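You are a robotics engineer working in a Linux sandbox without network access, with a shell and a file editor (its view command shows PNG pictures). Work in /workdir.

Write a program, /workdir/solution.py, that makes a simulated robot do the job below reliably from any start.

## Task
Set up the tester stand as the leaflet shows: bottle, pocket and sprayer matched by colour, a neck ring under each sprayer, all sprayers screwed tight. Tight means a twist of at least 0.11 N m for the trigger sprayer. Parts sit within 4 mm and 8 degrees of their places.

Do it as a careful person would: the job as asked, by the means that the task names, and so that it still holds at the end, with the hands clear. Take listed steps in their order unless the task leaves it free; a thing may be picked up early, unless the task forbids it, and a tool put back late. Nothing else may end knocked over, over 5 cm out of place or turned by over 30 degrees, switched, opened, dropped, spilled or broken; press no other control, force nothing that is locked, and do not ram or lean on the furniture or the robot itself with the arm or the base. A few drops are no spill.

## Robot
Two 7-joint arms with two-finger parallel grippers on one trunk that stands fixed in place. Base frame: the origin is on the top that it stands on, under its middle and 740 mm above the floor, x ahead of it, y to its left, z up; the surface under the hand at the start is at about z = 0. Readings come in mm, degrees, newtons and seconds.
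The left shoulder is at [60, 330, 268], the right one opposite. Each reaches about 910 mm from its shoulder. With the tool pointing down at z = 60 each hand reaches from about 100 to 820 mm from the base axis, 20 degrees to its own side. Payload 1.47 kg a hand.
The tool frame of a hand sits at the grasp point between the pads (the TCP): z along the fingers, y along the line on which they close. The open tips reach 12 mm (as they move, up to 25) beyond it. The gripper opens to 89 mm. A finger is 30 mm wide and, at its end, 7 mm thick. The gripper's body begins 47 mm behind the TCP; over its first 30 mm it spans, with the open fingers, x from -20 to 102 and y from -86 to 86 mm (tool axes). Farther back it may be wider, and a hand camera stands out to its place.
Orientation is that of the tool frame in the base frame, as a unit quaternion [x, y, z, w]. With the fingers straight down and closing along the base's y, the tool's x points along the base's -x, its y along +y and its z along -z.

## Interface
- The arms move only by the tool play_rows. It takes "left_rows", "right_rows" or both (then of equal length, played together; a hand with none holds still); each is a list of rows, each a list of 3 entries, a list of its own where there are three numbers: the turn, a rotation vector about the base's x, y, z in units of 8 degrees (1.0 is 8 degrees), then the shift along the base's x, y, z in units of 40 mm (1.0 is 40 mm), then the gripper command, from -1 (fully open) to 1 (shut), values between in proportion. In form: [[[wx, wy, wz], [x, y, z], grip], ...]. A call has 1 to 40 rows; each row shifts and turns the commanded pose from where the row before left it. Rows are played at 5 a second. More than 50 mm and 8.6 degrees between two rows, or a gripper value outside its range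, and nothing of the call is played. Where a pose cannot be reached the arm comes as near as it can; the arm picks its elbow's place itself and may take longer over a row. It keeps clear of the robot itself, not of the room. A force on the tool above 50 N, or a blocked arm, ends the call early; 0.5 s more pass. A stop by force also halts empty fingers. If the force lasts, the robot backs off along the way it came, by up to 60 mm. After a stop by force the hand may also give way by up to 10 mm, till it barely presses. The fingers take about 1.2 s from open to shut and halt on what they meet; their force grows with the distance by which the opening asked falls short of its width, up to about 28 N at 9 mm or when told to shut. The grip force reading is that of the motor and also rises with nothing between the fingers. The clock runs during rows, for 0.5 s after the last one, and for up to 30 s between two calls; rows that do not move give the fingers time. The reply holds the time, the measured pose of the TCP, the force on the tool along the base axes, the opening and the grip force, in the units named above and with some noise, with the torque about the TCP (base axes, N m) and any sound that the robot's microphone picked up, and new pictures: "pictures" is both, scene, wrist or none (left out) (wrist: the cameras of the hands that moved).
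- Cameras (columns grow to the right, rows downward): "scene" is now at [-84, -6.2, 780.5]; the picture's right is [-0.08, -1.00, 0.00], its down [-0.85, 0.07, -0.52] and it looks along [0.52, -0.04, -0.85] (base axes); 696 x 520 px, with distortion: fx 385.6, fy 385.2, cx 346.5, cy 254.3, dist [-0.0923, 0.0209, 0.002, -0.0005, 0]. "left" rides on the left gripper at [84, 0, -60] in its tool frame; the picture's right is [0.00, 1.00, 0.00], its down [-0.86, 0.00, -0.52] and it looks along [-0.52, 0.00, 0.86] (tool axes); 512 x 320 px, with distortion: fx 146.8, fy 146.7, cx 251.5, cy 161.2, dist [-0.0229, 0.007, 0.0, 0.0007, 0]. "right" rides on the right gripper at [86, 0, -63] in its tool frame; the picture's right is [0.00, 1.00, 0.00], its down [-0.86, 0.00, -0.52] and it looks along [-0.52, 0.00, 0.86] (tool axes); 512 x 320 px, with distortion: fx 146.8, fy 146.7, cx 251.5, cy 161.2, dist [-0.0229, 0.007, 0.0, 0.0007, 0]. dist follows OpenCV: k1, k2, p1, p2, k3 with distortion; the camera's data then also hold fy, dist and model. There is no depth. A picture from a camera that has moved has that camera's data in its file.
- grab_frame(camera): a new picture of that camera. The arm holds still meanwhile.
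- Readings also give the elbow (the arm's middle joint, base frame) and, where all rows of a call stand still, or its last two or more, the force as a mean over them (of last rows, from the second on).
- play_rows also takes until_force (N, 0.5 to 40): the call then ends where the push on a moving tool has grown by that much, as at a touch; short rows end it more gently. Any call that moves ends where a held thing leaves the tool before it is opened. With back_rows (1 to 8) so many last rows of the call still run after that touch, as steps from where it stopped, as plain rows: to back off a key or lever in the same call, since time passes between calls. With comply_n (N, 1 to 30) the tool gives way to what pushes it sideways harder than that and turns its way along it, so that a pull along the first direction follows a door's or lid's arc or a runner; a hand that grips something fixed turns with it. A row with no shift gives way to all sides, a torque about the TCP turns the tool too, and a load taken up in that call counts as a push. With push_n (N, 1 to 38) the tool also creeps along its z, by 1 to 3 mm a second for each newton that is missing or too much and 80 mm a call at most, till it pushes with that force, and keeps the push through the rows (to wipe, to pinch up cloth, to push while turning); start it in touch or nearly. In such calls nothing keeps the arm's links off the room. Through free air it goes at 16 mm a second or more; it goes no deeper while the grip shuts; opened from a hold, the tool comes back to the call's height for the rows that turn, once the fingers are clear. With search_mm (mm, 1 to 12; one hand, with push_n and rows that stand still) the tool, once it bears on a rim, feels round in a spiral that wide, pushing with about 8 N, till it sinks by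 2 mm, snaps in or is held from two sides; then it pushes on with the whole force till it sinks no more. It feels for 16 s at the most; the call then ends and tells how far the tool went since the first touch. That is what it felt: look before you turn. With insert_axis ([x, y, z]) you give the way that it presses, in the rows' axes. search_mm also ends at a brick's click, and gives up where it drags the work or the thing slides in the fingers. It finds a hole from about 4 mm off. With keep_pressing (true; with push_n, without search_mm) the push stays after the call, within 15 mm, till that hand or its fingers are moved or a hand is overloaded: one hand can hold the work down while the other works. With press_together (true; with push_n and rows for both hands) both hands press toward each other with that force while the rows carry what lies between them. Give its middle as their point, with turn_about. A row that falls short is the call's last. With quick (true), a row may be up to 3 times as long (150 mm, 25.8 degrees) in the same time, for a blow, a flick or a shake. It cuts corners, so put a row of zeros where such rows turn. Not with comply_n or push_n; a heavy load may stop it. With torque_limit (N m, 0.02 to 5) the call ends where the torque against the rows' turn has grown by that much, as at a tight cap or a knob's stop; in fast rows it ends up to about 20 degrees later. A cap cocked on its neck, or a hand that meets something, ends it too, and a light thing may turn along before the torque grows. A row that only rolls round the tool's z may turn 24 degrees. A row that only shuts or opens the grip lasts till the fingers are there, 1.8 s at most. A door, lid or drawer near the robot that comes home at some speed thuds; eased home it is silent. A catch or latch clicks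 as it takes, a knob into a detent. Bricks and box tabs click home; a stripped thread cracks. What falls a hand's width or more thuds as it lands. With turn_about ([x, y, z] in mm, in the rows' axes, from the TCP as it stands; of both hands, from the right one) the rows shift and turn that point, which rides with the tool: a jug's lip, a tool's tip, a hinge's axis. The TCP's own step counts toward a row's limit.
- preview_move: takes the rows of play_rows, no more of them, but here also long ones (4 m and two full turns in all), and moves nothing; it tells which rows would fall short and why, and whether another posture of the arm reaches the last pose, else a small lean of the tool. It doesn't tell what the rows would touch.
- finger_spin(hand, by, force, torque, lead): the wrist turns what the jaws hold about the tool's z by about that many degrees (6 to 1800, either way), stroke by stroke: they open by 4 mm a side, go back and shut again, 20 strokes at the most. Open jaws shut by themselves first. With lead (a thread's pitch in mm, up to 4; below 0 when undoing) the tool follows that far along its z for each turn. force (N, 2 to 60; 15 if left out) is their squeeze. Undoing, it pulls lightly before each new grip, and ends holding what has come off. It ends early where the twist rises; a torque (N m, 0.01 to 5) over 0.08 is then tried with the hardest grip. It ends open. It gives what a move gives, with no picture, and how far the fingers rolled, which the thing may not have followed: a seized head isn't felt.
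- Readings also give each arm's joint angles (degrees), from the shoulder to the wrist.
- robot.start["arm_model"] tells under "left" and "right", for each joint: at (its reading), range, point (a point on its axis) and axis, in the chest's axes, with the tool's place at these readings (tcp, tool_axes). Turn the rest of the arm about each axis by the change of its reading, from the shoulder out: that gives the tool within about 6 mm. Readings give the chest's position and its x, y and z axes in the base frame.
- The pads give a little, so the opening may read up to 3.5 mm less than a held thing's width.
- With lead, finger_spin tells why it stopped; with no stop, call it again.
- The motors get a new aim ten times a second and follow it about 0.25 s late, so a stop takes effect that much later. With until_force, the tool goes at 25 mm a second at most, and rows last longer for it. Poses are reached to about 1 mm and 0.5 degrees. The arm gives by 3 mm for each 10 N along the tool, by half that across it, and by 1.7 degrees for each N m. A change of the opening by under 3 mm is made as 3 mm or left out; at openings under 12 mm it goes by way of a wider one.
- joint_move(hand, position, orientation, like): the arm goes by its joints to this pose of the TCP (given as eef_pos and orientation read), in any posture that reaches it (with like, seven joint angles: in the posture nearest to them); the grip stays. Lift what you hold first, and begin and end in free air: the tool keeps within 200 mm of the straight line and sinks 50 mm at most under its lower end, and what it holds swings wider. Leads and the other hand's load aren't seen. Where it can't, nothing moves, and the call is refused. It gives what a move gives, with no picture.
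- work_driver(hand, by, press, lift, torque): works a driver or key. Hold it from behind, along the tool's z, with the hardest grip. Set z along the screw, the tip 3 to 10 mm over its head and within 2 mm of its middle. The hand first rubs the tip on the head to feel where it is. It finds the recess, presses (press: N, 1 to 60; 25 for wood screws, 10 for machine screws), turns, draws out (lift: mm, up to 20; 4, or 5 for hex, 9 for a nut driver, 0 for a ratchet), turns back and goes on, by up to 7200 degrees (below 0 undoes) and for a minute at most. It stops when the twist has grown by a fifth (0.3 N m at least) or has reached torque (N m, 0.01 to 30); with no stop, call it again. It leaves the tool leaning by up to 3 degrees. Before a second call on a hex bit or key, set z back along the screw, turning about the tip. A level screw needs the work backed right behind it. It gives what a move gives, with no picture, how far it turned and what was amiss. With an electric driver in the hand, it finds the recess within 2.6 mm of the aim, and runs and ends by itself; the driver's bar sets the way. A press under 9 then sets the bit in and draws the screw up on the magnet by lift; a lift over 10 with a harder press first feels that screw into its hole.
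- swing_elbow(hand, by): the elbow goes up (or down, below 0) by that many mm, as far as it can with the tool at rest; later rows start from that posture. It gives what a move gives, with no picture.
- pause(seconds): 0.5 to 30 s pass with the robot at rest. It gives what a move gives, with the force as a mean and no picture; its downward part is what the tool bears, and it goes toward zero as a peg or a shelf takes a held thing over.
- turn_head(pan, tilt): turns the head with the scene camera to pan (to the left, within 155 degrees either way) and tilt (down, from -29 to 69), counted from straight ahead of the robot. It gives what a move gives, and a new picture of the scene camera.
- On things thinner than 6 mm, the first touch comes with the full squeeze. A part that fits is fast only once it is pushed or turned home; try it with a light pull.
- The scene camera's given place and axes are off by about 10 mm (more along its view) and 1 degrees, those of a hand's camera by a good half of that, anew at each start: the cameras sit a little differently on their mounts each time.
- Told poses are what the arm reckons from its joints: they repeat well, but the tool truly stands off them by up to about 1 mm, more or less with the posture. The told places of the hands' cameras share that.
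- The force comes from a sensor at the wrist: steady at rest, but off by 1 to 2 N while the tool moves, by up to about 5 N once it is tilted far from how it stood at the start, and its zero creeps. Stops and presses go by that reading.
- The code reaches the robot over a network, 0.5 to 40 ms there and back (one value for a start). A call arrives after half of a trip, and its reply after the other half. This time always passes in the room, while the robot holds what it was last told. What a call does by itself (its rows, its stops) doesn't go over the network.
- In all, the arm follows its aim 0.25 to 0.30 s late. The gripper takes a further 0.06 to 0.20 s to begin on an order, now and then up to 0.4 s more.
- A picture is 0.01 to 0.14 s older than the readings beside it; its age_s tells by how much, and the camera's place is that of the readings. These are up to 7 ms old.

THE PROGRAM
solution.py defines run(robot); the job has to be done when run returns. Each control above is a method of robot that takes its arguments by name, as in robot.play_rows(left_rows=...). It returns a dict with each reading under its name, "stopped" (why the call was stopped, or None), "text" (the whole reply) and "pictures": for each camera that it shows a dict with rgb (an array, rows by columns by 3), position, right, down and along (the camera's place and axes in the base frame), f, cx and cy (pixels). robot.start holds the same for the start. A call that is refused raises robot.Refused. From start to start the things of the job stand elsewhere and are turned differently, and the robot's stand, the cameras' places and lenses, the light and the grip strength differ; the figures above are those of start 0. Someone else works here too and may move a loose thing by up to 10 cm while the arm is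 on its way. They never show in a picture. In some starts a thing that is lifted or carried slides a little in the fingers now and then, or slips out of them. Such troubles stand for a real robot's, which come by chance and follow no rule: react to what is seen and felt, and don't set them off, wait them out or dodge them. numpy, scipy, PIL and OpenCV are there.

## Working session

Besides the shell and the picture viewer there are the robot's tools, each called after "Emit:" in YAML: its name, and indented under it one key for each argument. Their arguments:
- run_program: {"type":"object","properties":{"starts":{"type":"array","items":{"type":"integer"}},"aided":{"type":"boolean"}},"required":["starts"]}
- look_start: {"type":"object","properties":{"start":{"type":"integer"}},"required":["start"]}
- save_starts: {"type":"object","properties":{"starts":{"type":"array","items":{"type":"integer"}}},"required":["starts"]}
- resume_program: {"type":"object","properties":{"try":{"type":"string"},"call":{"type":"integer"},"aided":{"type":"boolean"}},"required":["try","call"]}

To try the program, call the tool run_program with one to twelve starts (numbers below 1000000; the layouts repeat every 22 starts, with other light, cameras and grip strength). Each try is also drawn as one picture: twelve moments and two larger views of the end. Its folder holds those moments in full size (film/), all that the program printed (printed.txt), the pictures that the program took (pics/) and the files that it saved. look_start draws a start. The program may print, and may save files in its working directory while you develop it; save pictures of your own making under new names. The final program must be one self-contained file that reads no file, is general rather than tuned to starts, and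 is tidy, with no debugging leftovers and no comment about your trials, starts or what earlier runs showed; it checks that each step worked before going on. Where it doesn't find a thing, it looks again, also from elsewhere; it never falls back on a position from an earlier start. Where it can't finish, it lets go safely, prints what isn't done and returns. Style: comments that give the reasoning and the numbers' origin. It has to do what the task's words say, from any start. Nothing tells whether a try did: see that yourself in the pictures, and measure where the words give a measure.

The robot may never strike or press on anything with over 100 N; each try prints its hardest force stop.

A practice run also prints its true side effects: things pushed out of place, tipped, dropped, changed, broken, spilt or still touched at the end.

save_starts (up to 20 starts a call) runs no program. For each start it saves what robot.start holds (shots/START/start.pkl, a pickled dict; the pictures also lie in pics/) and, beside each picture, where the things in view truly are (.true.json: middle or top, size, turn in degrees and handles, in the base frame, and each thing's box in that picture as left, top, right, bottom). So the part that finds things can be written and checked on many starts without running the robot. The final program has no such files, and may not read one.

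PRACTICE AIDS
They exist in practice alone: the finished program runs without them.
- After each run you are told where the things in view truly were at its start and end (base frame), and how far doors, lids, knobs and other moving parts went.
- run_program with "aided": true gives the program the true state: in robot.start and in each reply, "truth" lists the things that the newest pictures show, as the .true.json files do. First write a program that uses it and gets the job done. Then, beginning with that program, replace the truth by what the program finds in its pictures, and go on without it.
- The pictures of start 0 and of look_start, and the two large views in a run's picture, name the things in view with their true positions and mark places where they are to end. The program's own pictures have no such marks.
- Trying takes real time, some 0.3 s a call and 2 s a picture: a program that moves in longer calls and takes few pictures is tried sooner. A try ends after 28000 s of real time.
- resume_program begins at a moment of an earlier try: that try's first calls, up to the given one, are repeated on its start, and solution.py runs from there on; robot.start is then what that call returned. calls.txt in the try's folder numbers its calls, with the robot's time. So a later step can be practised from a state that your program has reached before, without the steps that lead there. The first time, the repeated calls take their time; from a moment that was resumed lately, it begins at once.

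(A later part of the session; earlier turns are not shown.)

```bash
cd /workdir; sed -n 1,420p solution.py
```

```text
"""Sets up the tester stand in the leaflet's order: bottles, neck rings, sprayers, post, sign.

There is no depth, so each thing is known by a model of its shape. It is found by sliding that model
through the colours of several pictures, and measured by fitting its outline to their edges. The same
models keep the arms clear of everything. A thing is looked at again just before it is gripped, as it
may have been moved, and in the fingers over its place, as it may have slid. The last of each way is
made by touch. What lies so that it cannot be placed in one grasp is handed to the other hand.

Lengths are in mm, angles in degrees, forces in N and torques in N m. A pose is a 4 x 4 matrix.
"""
import collections
import contextlib
import functools
import itertools
import math

import cv2
import numpy as np
from scipy.spatial import cKDTree
from scipy.spatial.distance import cdist
from scipy.spatial.transform import Rotation

X, Y, Z = np.eye(3)
HANDS = ('left', 'right')
COLOURS = ('white', 'red', 'green', 'blue')     # the leaflet's order: front row first


class Trouble(Exception):
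    """A step did not work; the message says what was seen or felt."""


class HemmedIn(Trouble):
    """No hand can get at a thing."""


class Balked(Trouble):
    """The robot would not go all the way, as it keeps clear of itself; nothing was touched."""


# ---------------------------------------------------------------- geometry

def unit(v):
    v = np.asarray(v, float)
    return v / np.maximum(np.linalg.norm(v, axis=-1, keepdims=True), 1e-12)


def shift(x=0.0, y=0.0, z=0.0):
    pose = np.eye(4)
    pose[:3, 3] = x, y, z
    return pose


def turn(axis, angle=1.0):
    pose = np.eye(4)
    pose[:3, :3] = Rotation.from_rotvec(np.multiply(axis, angle), degrees=True).as_matrix()
    return pose


def inverse(pose):
    return np.linalg.inv(pose)


def moved(pose, points):
    return np.asarray(points, float) @ pose[:3, :3].T + pose[:3, 3]


def rotvec(pose):
    return Rotation.from_matrix(pose[..., :3, :3]).as_rotvec(degrees=True)


def twist(step):
    """The small motion (three shifts, three turns) as a pose."""
    return shift(*step[:3]) @ turn(step[3:])


def at(point, pose):
    """The orientation of pose, put at point."""
    pose = pose.copy()
    pose[:3, 3] = point
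    return pose


def wrap(angle, period=360.0):
    return (angle + period / 2) % period - period / 2


def ramp(value, zero, one):
    return np.clip((value - zero) / (one - zero), 0, 1)


def heading(pose):
    return math.degrees(math.atan2(pose[1, 0], pose[0, 0]))


def lean(pose):
    return math.degrees(math.acos(np.clip(pose[2, 2], -1, 1)))


def apart(a, b):
    return float(np.linalg.norm(a[:3, 3] - b[:3, 3]))


def angle_between(a, b):
    return float(np.linalg.norm(rotvec(inverse(a) @ b)))


DOWN = turn(Y, 180)     # the tool pointing down, its camera on the robot's side


# ---------------------------------------------------------------- surfaces

# How the materials look, as (red, green, blue) over the table's own colour in that picture.
LOOKS = {'table': (1.0, 1.0, 1.0), 'white': (1.0, 1.0, 1.08), 'red': (0.72, 0.18, 0.16),
         'green': (0.14, 0.55, 0.36), 'blue': (0.15, 0.38, 0.75), 'yellow': (0.98, 0.8, 0.16),
         'slate': (0.42, 0.44, 0.5), 'steel': (0.88, 0.9, 0.94), 'post': (0.65, 0.66, 0.66),
         'paper': (1.0, 1.0, 0.97), 'dark': (0.15, 0.15, 0.15), 'print': (0.9, 0.9, 0.9), 'robot': (0.5, 0.5, 0.5)}
MATERIAL = {name: index for index, name in enumerate(LOOKS)}


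def oblong(a, b, z, x=0.0, y=0.0):
    return np.array([[x + i * a / 2, y + j * b / 2, z] for i, j in ((1, -1), (1, 1), (-1, 1), (-1, -1))])


def rounded(a, b, radius, z, count=6):
    corners = []
    for quarter, (i, j) in enumerate(((1, 1), (-1, 1), (-1, -1), (1, -1))):
        t = (quarter + (np.arange(count) + 0.5) / count) * math.pi / 2
        corners.append(np.c_[i * (a / 2 - radius) + radius * np.cos(t),
                             j * (b / 2 - radius) + radius * np.sin(t), np.full(count, z)])
    return np.vstack(corners)


def circle(diameter, z, count=6):
    return rounded(diameter, diameter, diameter / 2, z, count)


def solid(*rings):
    """The rings of a loft with both ends closed."""
    rings = np.array(rings, float)
    ends = np.broadcast_to(rings.mean(1, keepdims=True), rings.shape)
    return np.concatenate([ends[:1], rings, ends[-1:]])


def hollow(*rings):
    """The rings of a loft that closes on itself, as a pipe's wall does."""
    return np.array(rings + rings[:2], float)


def block(a, b, z0, z1, x=0.0, y=0.0):
    return solid(oblong(a, b, z0, x, y), oblong(a, b, z1, x, y))


def rod(diameter, z0, z1, count=6):
    return solid(circle(diameter, z0, count), circle(diameter, z1, count))


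def ball(radius):
    return solid(*(circle(2 * radius * math.cos(t), radius * math.sin(t), 3) for t in np.linspace(-1.3, 1.3, 6)))


def slab(outline, widths):
    """An anticlockwise outline in x and z, made as thick along y as widths says at each corner."""
    (x, z), half = np.transpose(outline), np.broadcast_to(widths, len(outline)) / 2
    return solid(np.c_[x, half, z], np.c_[x, -half, z])


class Shape:
    """Lofted surfaces: parts are (material, rings), or (one material a band, rings)."""

    def __init__(self, *parts):
        quads, edges, materials, first, faces = [], [], [], 0, 0
        for material, rings in parts:
            bands, around = len(rings) - 1, rings.shape[1]
            here = first + np.arange(rings.size // 3).reshape(-1, around)
            ahead = np.roll(here, -1, 1)
            face = faces + np.arange(bands * around).reshape(bands, around)
            quads.append(np.stack([here[:-1], ahead[:-1], ahead[1:], here[1:]], -1).reshape(-1, 4))
            edges.append(np.stack([here[1:-1], ahead[1:-1], face[:-1], face[1:]], -1).reshape(-1, 4))
            edges.append(np.stack([here[:-1], here[1:], np.roll(face, 1, 1), face], -1).reshape(-1, 4))
            names = [material] * bands if isinstance(material, str) else material
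            materials.append(np.repeat([MATERIAL[name] for name in names], around))
            first, faces = first + here.size, faces + face.size
        self.corners = np.vstack([rings.reshape(-1, 3) for _, rings in parts])
        self.edges, self.material = np.vstack(edges), np.concatenate(materials)
        self.quads = self.corners[np.vstack(quads)]
        self.centres = self.quads.mean(1)
        self.normals = unit(np.cross(self.quads[:, 2] - self.quads[:, 0], self.quads[:, 3] - self.quads[:, 1]))
        a, b = self.edges[:, 2], self.edges[:, 3]
        self.creased = ((self.normals[a] * self.normals[b]).sum(1) < 0.8) | (self.material[a] != self.material[b])
        self.middle = (self.corners.min(0) + self.corners.max(0)) / 2
        self.radius = np.linalg.norm(self.corners - self.middle, axis=1).max()
        self.clouds = {}

    def cloud(self, pitch):
        """Points on the surface about pitch apart, with their normals and materials."""
        if pitch not in self.clouds:
            points, face = [], []
            for index, (a, b, c, d) in enumerate(self.quads):
                s, t = (np.linspace(0, 1, 2 + int(max(np.linalg.norm(one), np.linalg.norm(two)) / pitch))
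                        for one, two in ((b - a, c - d), (d - a, c - b)))
                s, t = (grid.reshape(-1, 1) for grid in np.meshgrid(s, t))
                points.append((a + (b - a) * s) * (1 - t) + (d + (c - d) * s) * t)
                face += [index] * len(s)
            points, face = np.vstack(points), np.array(face)
            keep = np.unique(np.round(points / pitch), axis=0, return_index=True)[1]
            self.clouds[pitch] = points[keep], self.normals[face[keep]], self.material[face[keep]]
        return self.clouds[pitch]

    def hit(self, eye, rays):
        """How far each unit ray from eye goes to the surface, and the material that it meets."""
        depth, material = np.full(len(rays), np.inf), np.zeros(len(rays), int)
        to_middle = self.middle - eye
        beyond = to_middle @ to_middle - self.radius ** 2
        near = np.flatnonzero(rays @ to_middle > (math.sqrt(beyond) if beyond > 0 else -np.inf))
        height = ((self.centres - eye) * self.normals).sum(1)
        front = np.flatnonzero(height < 0)
        if len(near) and len(front):
            quads = self.quads[front] - eye
            sides = np.cross(np.roll(quads, -1, 1), quads)
            inside = np.all([rays[near] @ sides[:, k].T >= 0 for k in range(4)], 0)
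            ray, face = np.nonzero(inside)
            ray, face = near[ray], front[face]
            way = height[face] / np.minimum((rays[ray] * self.normals[face]).sum(1), -1e-9)
            order = np.argsort(-way)        # the nearest hit of a ray is written last
            depth[ray[order]], material[ray[order]] = way[order], self.material[face[order]]
        return depth, material


class Thing:
    def __init__(self, kind, shape, pose=None, colour=None):
        self.kind, self.shape, self.pose, self.colour = kind, shape, pose, colour
        self.name = f'{colour} {kind}' if colour in COLOURS and kind != 'sign' else kind

    def put(self, pose):
        """The same thing at another pose."""
        return Thing(self.kind, self.shape, pose, self.colour)

    def points(self, pitch=None):
        """Points all over its surface; large smooth things, which are given a wide berth, get fewer."""
        pitch = pitch or (12.0 if self.kind in ('arm', 'mast', 'leaflet') else 4.0)
        return moved(self.pose, self.shape.cloud(pitch)[0])

    def middle(self):
        return moved(self.pose, self.shape.middle)


def cast(eye, rays, things):
    """Depth and material along unit rays from eye; what meets nothing counts as table."""
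    depth, material = np.full(len(rays), np.inf), np.zeros(len(rays), int)
    for thing in things:
        turned = thing.pose[:3, :3]
        way, met = thing.shape.hit((eye - thing.pose[:3, 3]) @ turned, rays @ turned)
        nearer = way < depth
        depth[nearer], material[nearer] = way[nearer], met[nearer]
    return depth, material


# ---------------------------------------------------------------- the things
# Sizes are measured from close pictures. Each thing's frame is the one it has on the finished
# stand, whose x runs from the front row to the back row.

SEATS = {'white': (-58, -58, 8), 'red': (-58, 58, 8), 'green': (58, -58, 38), 'blue': (58, 58, 38)}
POCKET_DEPTH, SOCKET_FLOOR, SOCKET_DEPTH = 33.7, 8.0, 36.6
SHOULDER, MOUTH = 126.0, 159.5      # heights on a bottle
TUBE, HEAD_TOP = 108.0, 54.0        # below and above the rim of a sprayer's collar
POST_LENGTH, SIGN_DEPTH = 250.0, 20.0
RACK_TOP, RACK_HOLES = 122.5, (-90, -30, 30, 90)


def pocket(a, b, depth, seat):
    """Walls 3.6 mm thick round an opening of a by b, bevelled inward at the top."""
    return hollow(oblong(a, b, 0), oblong(a + 7.2, b + 7.2, 0), oblong(a + 7.6, b + 7.6, depth),
                  oblong(a, b, depth - 3)) + seat


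def stand_shape():
    return Shape(('slate', block(195, 230, 0, 8)), ('slate', block(70, 208, 8, 38, 58.7)),
                 ('steel', pocket(17.4, 17.4, SOCKET_DEPTH, (0, 0, SOCKET_FLOOR))),
                 *((colour, pocket(45.6, 65.9, POCKET_DEPTH, seat)) for colour, seat in SEATS.items()))


def rack_shape():
    parts = [('steel', block(40, 250, 110.5, RACK_TOP))]
    for y in (-118, 118):
        parts += [('steel', block(40, 13, 4, 110.5, 0, y)), ('steel', block(70, 22, 0, 4, 0, y))]
    parts += [('dark', rod(9.7, RACK_TOP - 1, RACK_TOP + 0.1, 3) + (0, y, 0)) for y in RACK_HOLES]
    return Shape(*parts)


def leaflet_shape():
    """A board that leans back by 29 degrees, with the dark view from above at its lower right."""
    return Shape(('dark', moved(turn(Y, 29), block(4, 91, 26, 106, 0, -151))),
                 ('paper', moved(turn(Y, 29), block(3, 420, 0, 303))))


def bottle_shape(colour):
    body = solid(rounded(39, 60.5, 10, 0), rounded(42, 63.4, 11, 3), rounded(42, 63.4, 11, 95), circle(42, SHOULDER))
    neck = solid(circle(24, SHOULDER), circle(24, MOUTH), circle(18, MOUTH))
    return Shape((colour, body), ([colour] * 3 + ['dark'], neck), ('print', block(43, 39, 52, 91)))


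def ring_shape():
    return Shape(('yellow', hollow(circle(33, 0), circle(40.7, 0), circle(34.5, 18), circle(26.3, 18))))


def sprayer_shape(colour):
    head = [(-33.5, 36.6), (-14.6, 29.5), (19.2, 27.7), (29.7, 31.7), (27.6, 43.5), (14.1, HEAD_TOP), (-34, HEAD_TOP)]
    trigger = [(-28.7, 31), (-32, 8.8), (-40.1, -8.6), (-38, -9.8), (-27.9, 8.4), (-21, 31)]
    return Shape((colour, slab(head, 25.2)), (colour, rod(31.5, 0.5, 16.5)), ('white', rod(18, 16.5, 28, 3)),
                 ('white', rod(4.2, -TUBE, 0.5, 2)), ('white', slab(trigger, 10.5)),
                 ('white', block(12.4, 15.5, 38.2, 52.8, -40.2)))


def post_shape():
    return Shape(('post', block(16, 16, -POST_LENGTH / 2, POST_LENGTH / 2)))


def sign_shape():
    return Shape(('red', block(4.6, 130, 25, 89)), ('red', block(24.7, 24.7, 0, 25)))


# ---------------------------------------------------------------- pictures

def features(colours):
    """Chromaticity, which shading leaves alone, and a little brightness for the grey things."""
    total = colours.sum(-1, keepdims=True)
    return np.concatenate([(colours - total / 3) / (total + 0.25), 0.06 * total], -1)


EXPECTED = features(np.array(list(LOOKS.values())))
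FAR = 1e4       # the depth of a pixel that shows none of the things asked for


def hues(colours):
    """The clear colour that each of colours has, as a material; grey, white and black count as table."""
    vivid = [MATERIAL[name] for name in ('red', 'green', 'blue', 'yellow')]
    along = features(colours)[:, :3] @ unit(EXPECTED[vivid, :3]).T
    # The bluish slate of the stand comes to about 0.04, the dull green of a bottle in the shade to 0.08.
    return np.where(along.max(1) > 0.055, np.take(vivid, along.argmax(1)), MATERIAL['table'])


class Camera:
    """Holds what a camera's told pose is off by, as a pose in the camera's own frame."""

    def __init__(self):
        self.error = np.eye(4)


class View:
    """One picture, with the parts of the robot that were about when it was taken."""

    def __init__(self, picture, camera, robot_parts):
        axes = np.array([picture['right'], picture['down'], picture['along']], float).T
        self.told = shift(*picture['position'])
        self.told[:3, :3] = Rotation.from_matrix(axes).as_matrix()
        self.camera, self.robot_parts = camera, robot_parts
        self.lens = np.array([[picture['f'], 0, picture['cx']], [0, picture['fy'], picture['cy']], [0, 0, 1.0]])
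        self.distortion = np.array(picture['dist'], float)
        self.size = np.array(picture['rgb'].shape[1::-1])
        self.mask = self.masked_at = None
        rgb = picture['rgb'].astype(np.float32)
        self.image = rgb / self.table_colour(rgb)
        # Most of a picture is smooth, so the smaller steps between pixels three apart are grain.
        smooth = cv2.blur(self.image, (1, 3))
        self.grain = np.percentile(np.linalg.norm(smooth[:, 3:] - smooth[:, :-3], axis=2), 25)

    @property
    def pose(self):
        return self.told @ self.camera.error

    @property
    def eye(self):
        return self.pose[:3, 3]

    def project(self, points):
        pose = self.pose
        local = (np.asarray(points, float) - pose[:3, 3]) @ pose[:3, :3]
        # Points behind the lens are pushed far out of the picture.
        x, y = (np.where(local[..., 2] > 1, np.clip(local[..., k] / np.maximum(local[..., 2], 1), -3, 3), 3)
                for k in (0, 1))
        k1, k2, p1, p2, k3 = self.distortion
        r = x * x + y * y
        gain = 1 + r * (k1 + r * (k2 + r * k3))
        bent = np.stack([x * gain + 2 * p1 * x * y + p2 * (r + 2 * x * x),
                         y * gain + p1 * (r + 2 * y * y) + 2 * p2 * x * y], -1)
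        return bent * self.lens.diagonal()[:2] + self.lens[:2, 2]

    def rays(self, pixels):
        flat = cv2.undistortPoints(np.asarray(pixels, float).reshape(-1, 1, 2), self.lens, self.distortion)
        return unit(np.c_[flat[:, 0], np.ones(len(flat))] @ self.pose[:3, :3].T)

    def depths(self, things):
        """How far off these things are at each pixel, with a rim of 2 px; worked out at every third pixel."""
        columns, rows = (np.arange(1, size + 1, 3) for size in self.size)
        rays = self.rays(np.stack(np.meshgrid(columns, rows), -1))
        depth = np.minimum(cast(self.eye, rays, things)[0], FAR).reshape(len(rows), -1)
        depth = cv2.erode(np.kron(depth, np.ones((3, 3))), np.ones((5, 5), np.uint8))
        return depth[:self.size[1], :self.size[0]]

    def robot_depths(self):
        """Worked out anew when the camera has been corrected by much."""
        if self.masked_at is None or np.abs(self.camera.error - self.masked_at).max() > 0.7:
            self.masked_at, self.mask = self.camera.error, self.depths(self.robot_parts)
        return self.mask

    def unblocked(self, points, border=4):
        """Which points lie in the picture, and not behind the robot or right beside it."""
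        pixels = self.project(points)
        u, v = np.clip(np.round(pixels), 0, self.size - 1).astype(int).T
        return (np.all((pixels >= border) & (pixels <= self.size - 1 - border), 1)
                & (self.robot_depths()[v, u] > np.linalg.norm(points - self.eye, axis=1) + 20))

    def table_colour(self, rgb):
        """The table fills most of the work area and is brighter than most of what lies on it."""
        grid = np.stack(np.meshgrid(np.arange(0, 620, 10.0), np.arange(-600, 700, 10.0), [0.0]), -1).reshape(-1, 3)
        u, v = self.project(grid[self.unblocked(grid)]).astype(int).T
        colours = rgb[v, u] if len(u) > 200 else rgb.reshape(-1, 3)
        low, high = np.percentile(colours.sum(1), (45, 85))
        return np.median(colours[(colours.sum(1) >= low) & (colours.sum(1) <= high)], 0)
```

```bash
cd /workdir; ls runs/050_start114/film; python -c "
from PIL import Image
im=Image.open('runs/050_start114/film.png'); print(im.size)"
```

```text
00_0s.png
01_49s.png
02_113s.png
03_186s.png
04_294s.png
05_410s.png
06_622s.png
07_821s.png
08_1012s.png
09_1254s.png
10_1466s.png
11_1735s.png
(1280, 1000)
```

View /workdir/runs/050_start114/film.png

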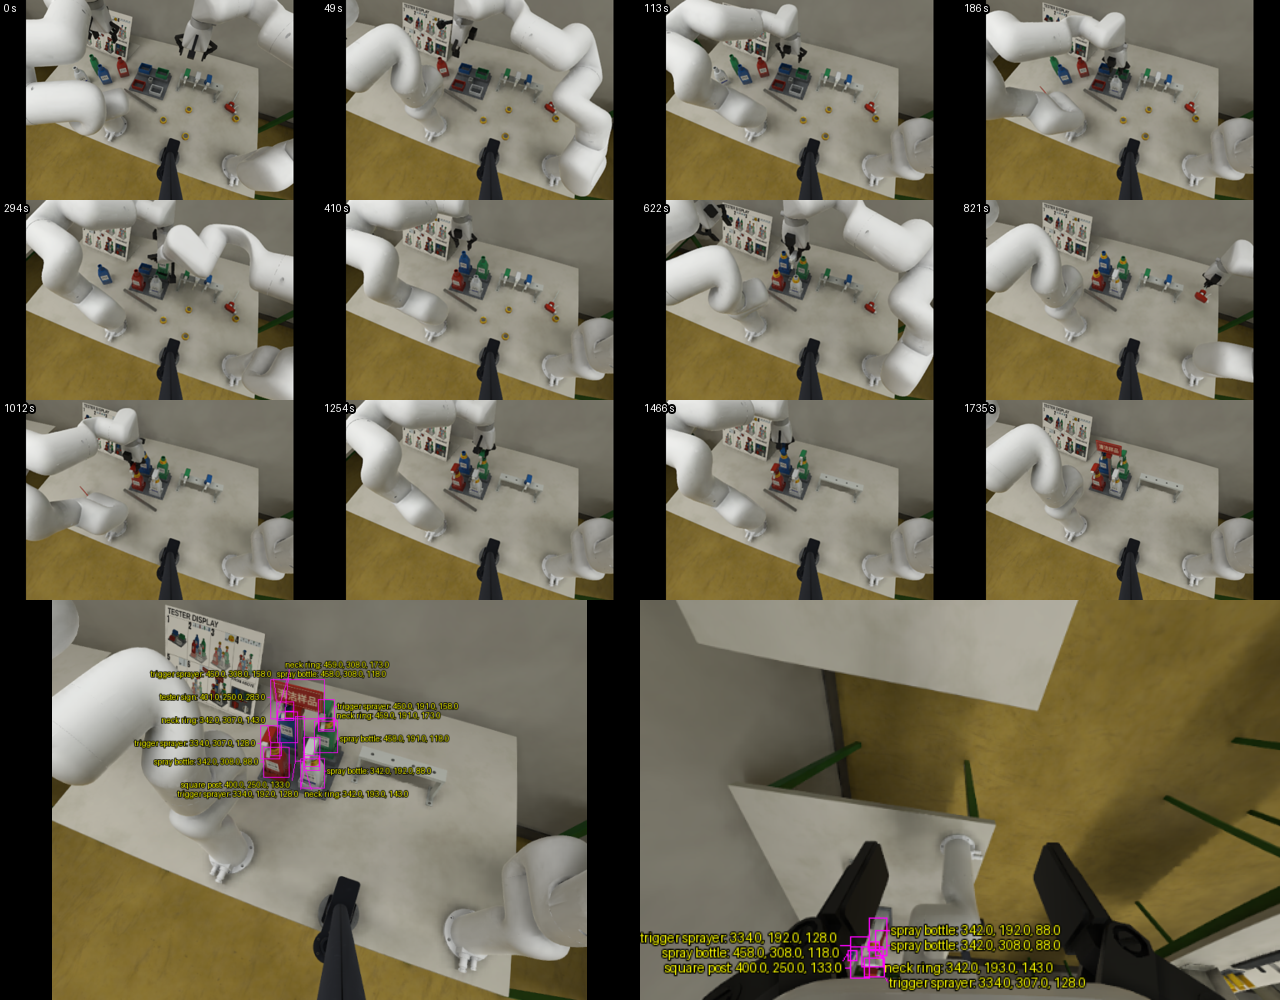

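```bash
cd /workdir; cat > dev/endsheet.py <<'EOF'
import sys,glob,numpy as np
from PIL import Image, ImageDraw
run=sys.argv[1]
ds=sorted(glob.glob(f'/workdir/runs/{run}_start*'))
tiles=[]
for d in ds:
    f=sorted(glob.glob(d+'/film/*.png'))[-1]
    im=Image.open(f).convert('RGB'); a=np.asarray(im).astype(float)
    r,g,b=a[...,0],a[...,1],a[...,2]
    m=((r>1.8*g)&(r>80)&(r>1.8*b))
    ys,xs=np.nonzero(m)
    cx,cy=(np.median(xs),np.median(ys)) if len(xs) else (im.width/2,im.height/2)
    box=(int(cx-70),int(cy-65),int(cx+90),int(cy+105))
    t=im.crop(box).resize((400,425),Image.LANCZOS)
    ImageDraw.Draw(t).text((4,4),d.split('/')[-1],fill=(255,255,0))
    tiles.append(t)
W=4;H=(len(tiles)+3)//4
s=Image.new('RGB',(400*W,425*H))
for i,t in enumerate(tiles): s.paste(t,(400*(i%W),425*(i//W)))
s.save(f'/workdir/dev/ends_{run}.png'); print(im.size)
EOF
python dev/endsheet.py 050
```

```text
(640, 400)
```

View /workdir/dev/ends_050.png

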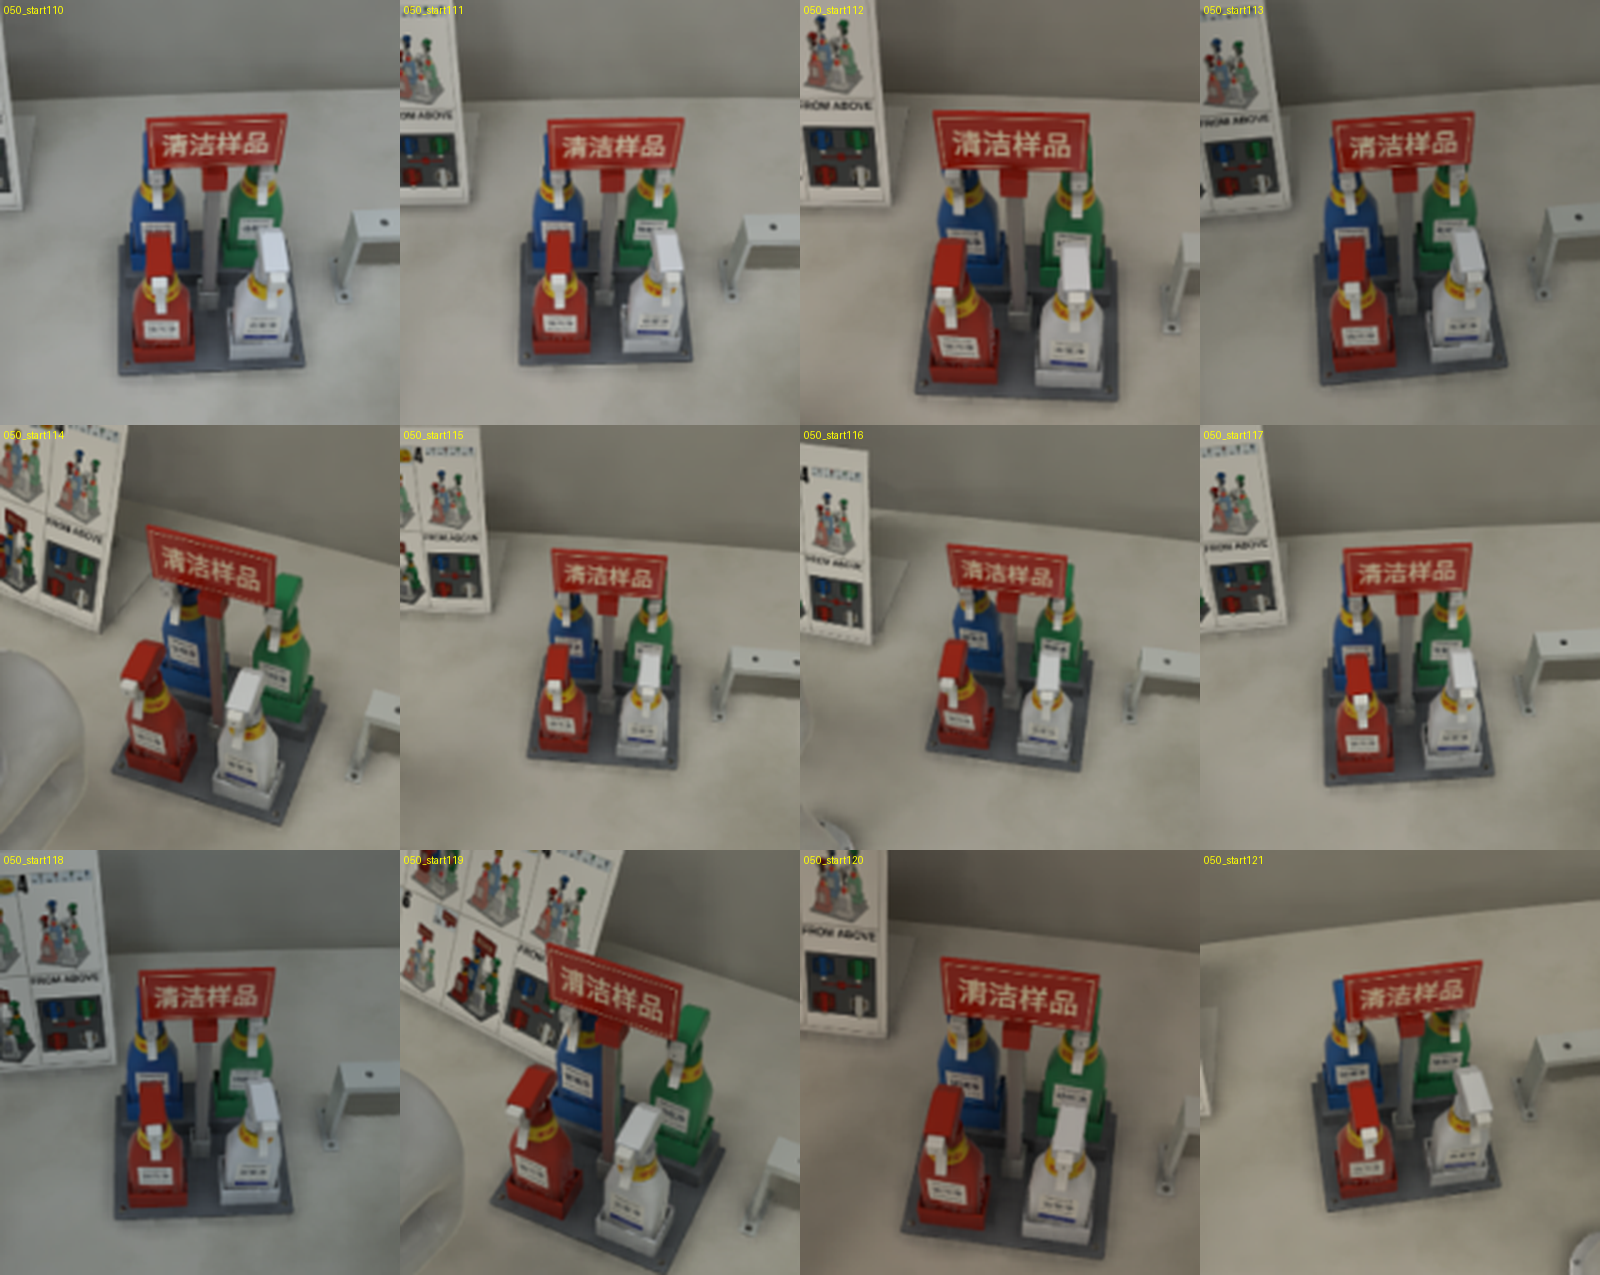

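```bash
cd /workdir; sed -n 105,172p runs/050_start114/calls.txt; ls runs/050_start114/pics | sed -n 1,5p; ls runs/050_start114/pics | wc -l
```

```text
105 204.0 s play_rows
106 205.2 s joint_move
107 207.4 s play_rows
108 207.5 s grab_frame
109 209.2 s play_rows
110 210.4 s play_rows
111 211.4 s pause
112 212.4 s pause
113 213.4 s pause
114 214.4 s pause
115 217.2 s play_rows
116 219.0 s play_rows
117 220.8 s play_rows
118 220.8 s grab_frame
119 223.7 s play_rows
120 226.3 s joint_move
121 226.3 s grab_frame
122 229.1 s play_rows
123 230.3 s play_rows
124 233.2 s play_rows
125 235.0 s play_rows
126 236.6 s play_rows
127 238.7 s play_rows
128 241.2 s pause
129 242.4 s play_rows
130 246.1 s joint_move
131 248.4 s play_rows
132 248.4 s grab_frame
133 251.5 s joint_move
134 251.5 s grab_frame
135 254.4 s joint_move
136 254.4 s grab_frame
137 261.9 s play_rows
138 263.6 s joint_move
139 263.6 s grab_frame
140 265.5 s play_rows
141 266.6 s play_rows
142 269.6 s play_rows
143 271.3 s play_rows
144 272.9 s play_rows
145 275.7 s play_rows
146 278.4 s joint_move
147 280.4 s play_rows
148 280.4 s grab_frame
149 282.6 s play_rows
150 285.2 s joint_move
151 286.6 s joint_move
152 288.9 s joint_move
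153 291.1 s joint_move
154 292.6 s joint_move
155 294.3 s joint_move
156 296.1 s play_rows
157 296.1 s grab_frame
158 298.7 s play_rows
159 300.4 s joint_move
160 302.7 s joint_move
161 304.1 s joint_move
162 306.4 s joint_move
163 308.6 s joint_move
164 310.3 s joint_move
165 310.3 s grab_frame
166 312.8 s play_rows
167 313.9 s play_rows
168 314.9 s pause
169 315.9 s pause
170 316.9 s pause
171 318.0 s pause
172 319.5 s play_rows
000_left.json
000_left.png
000_right.json
000_right.png
000_scene.json
170
```

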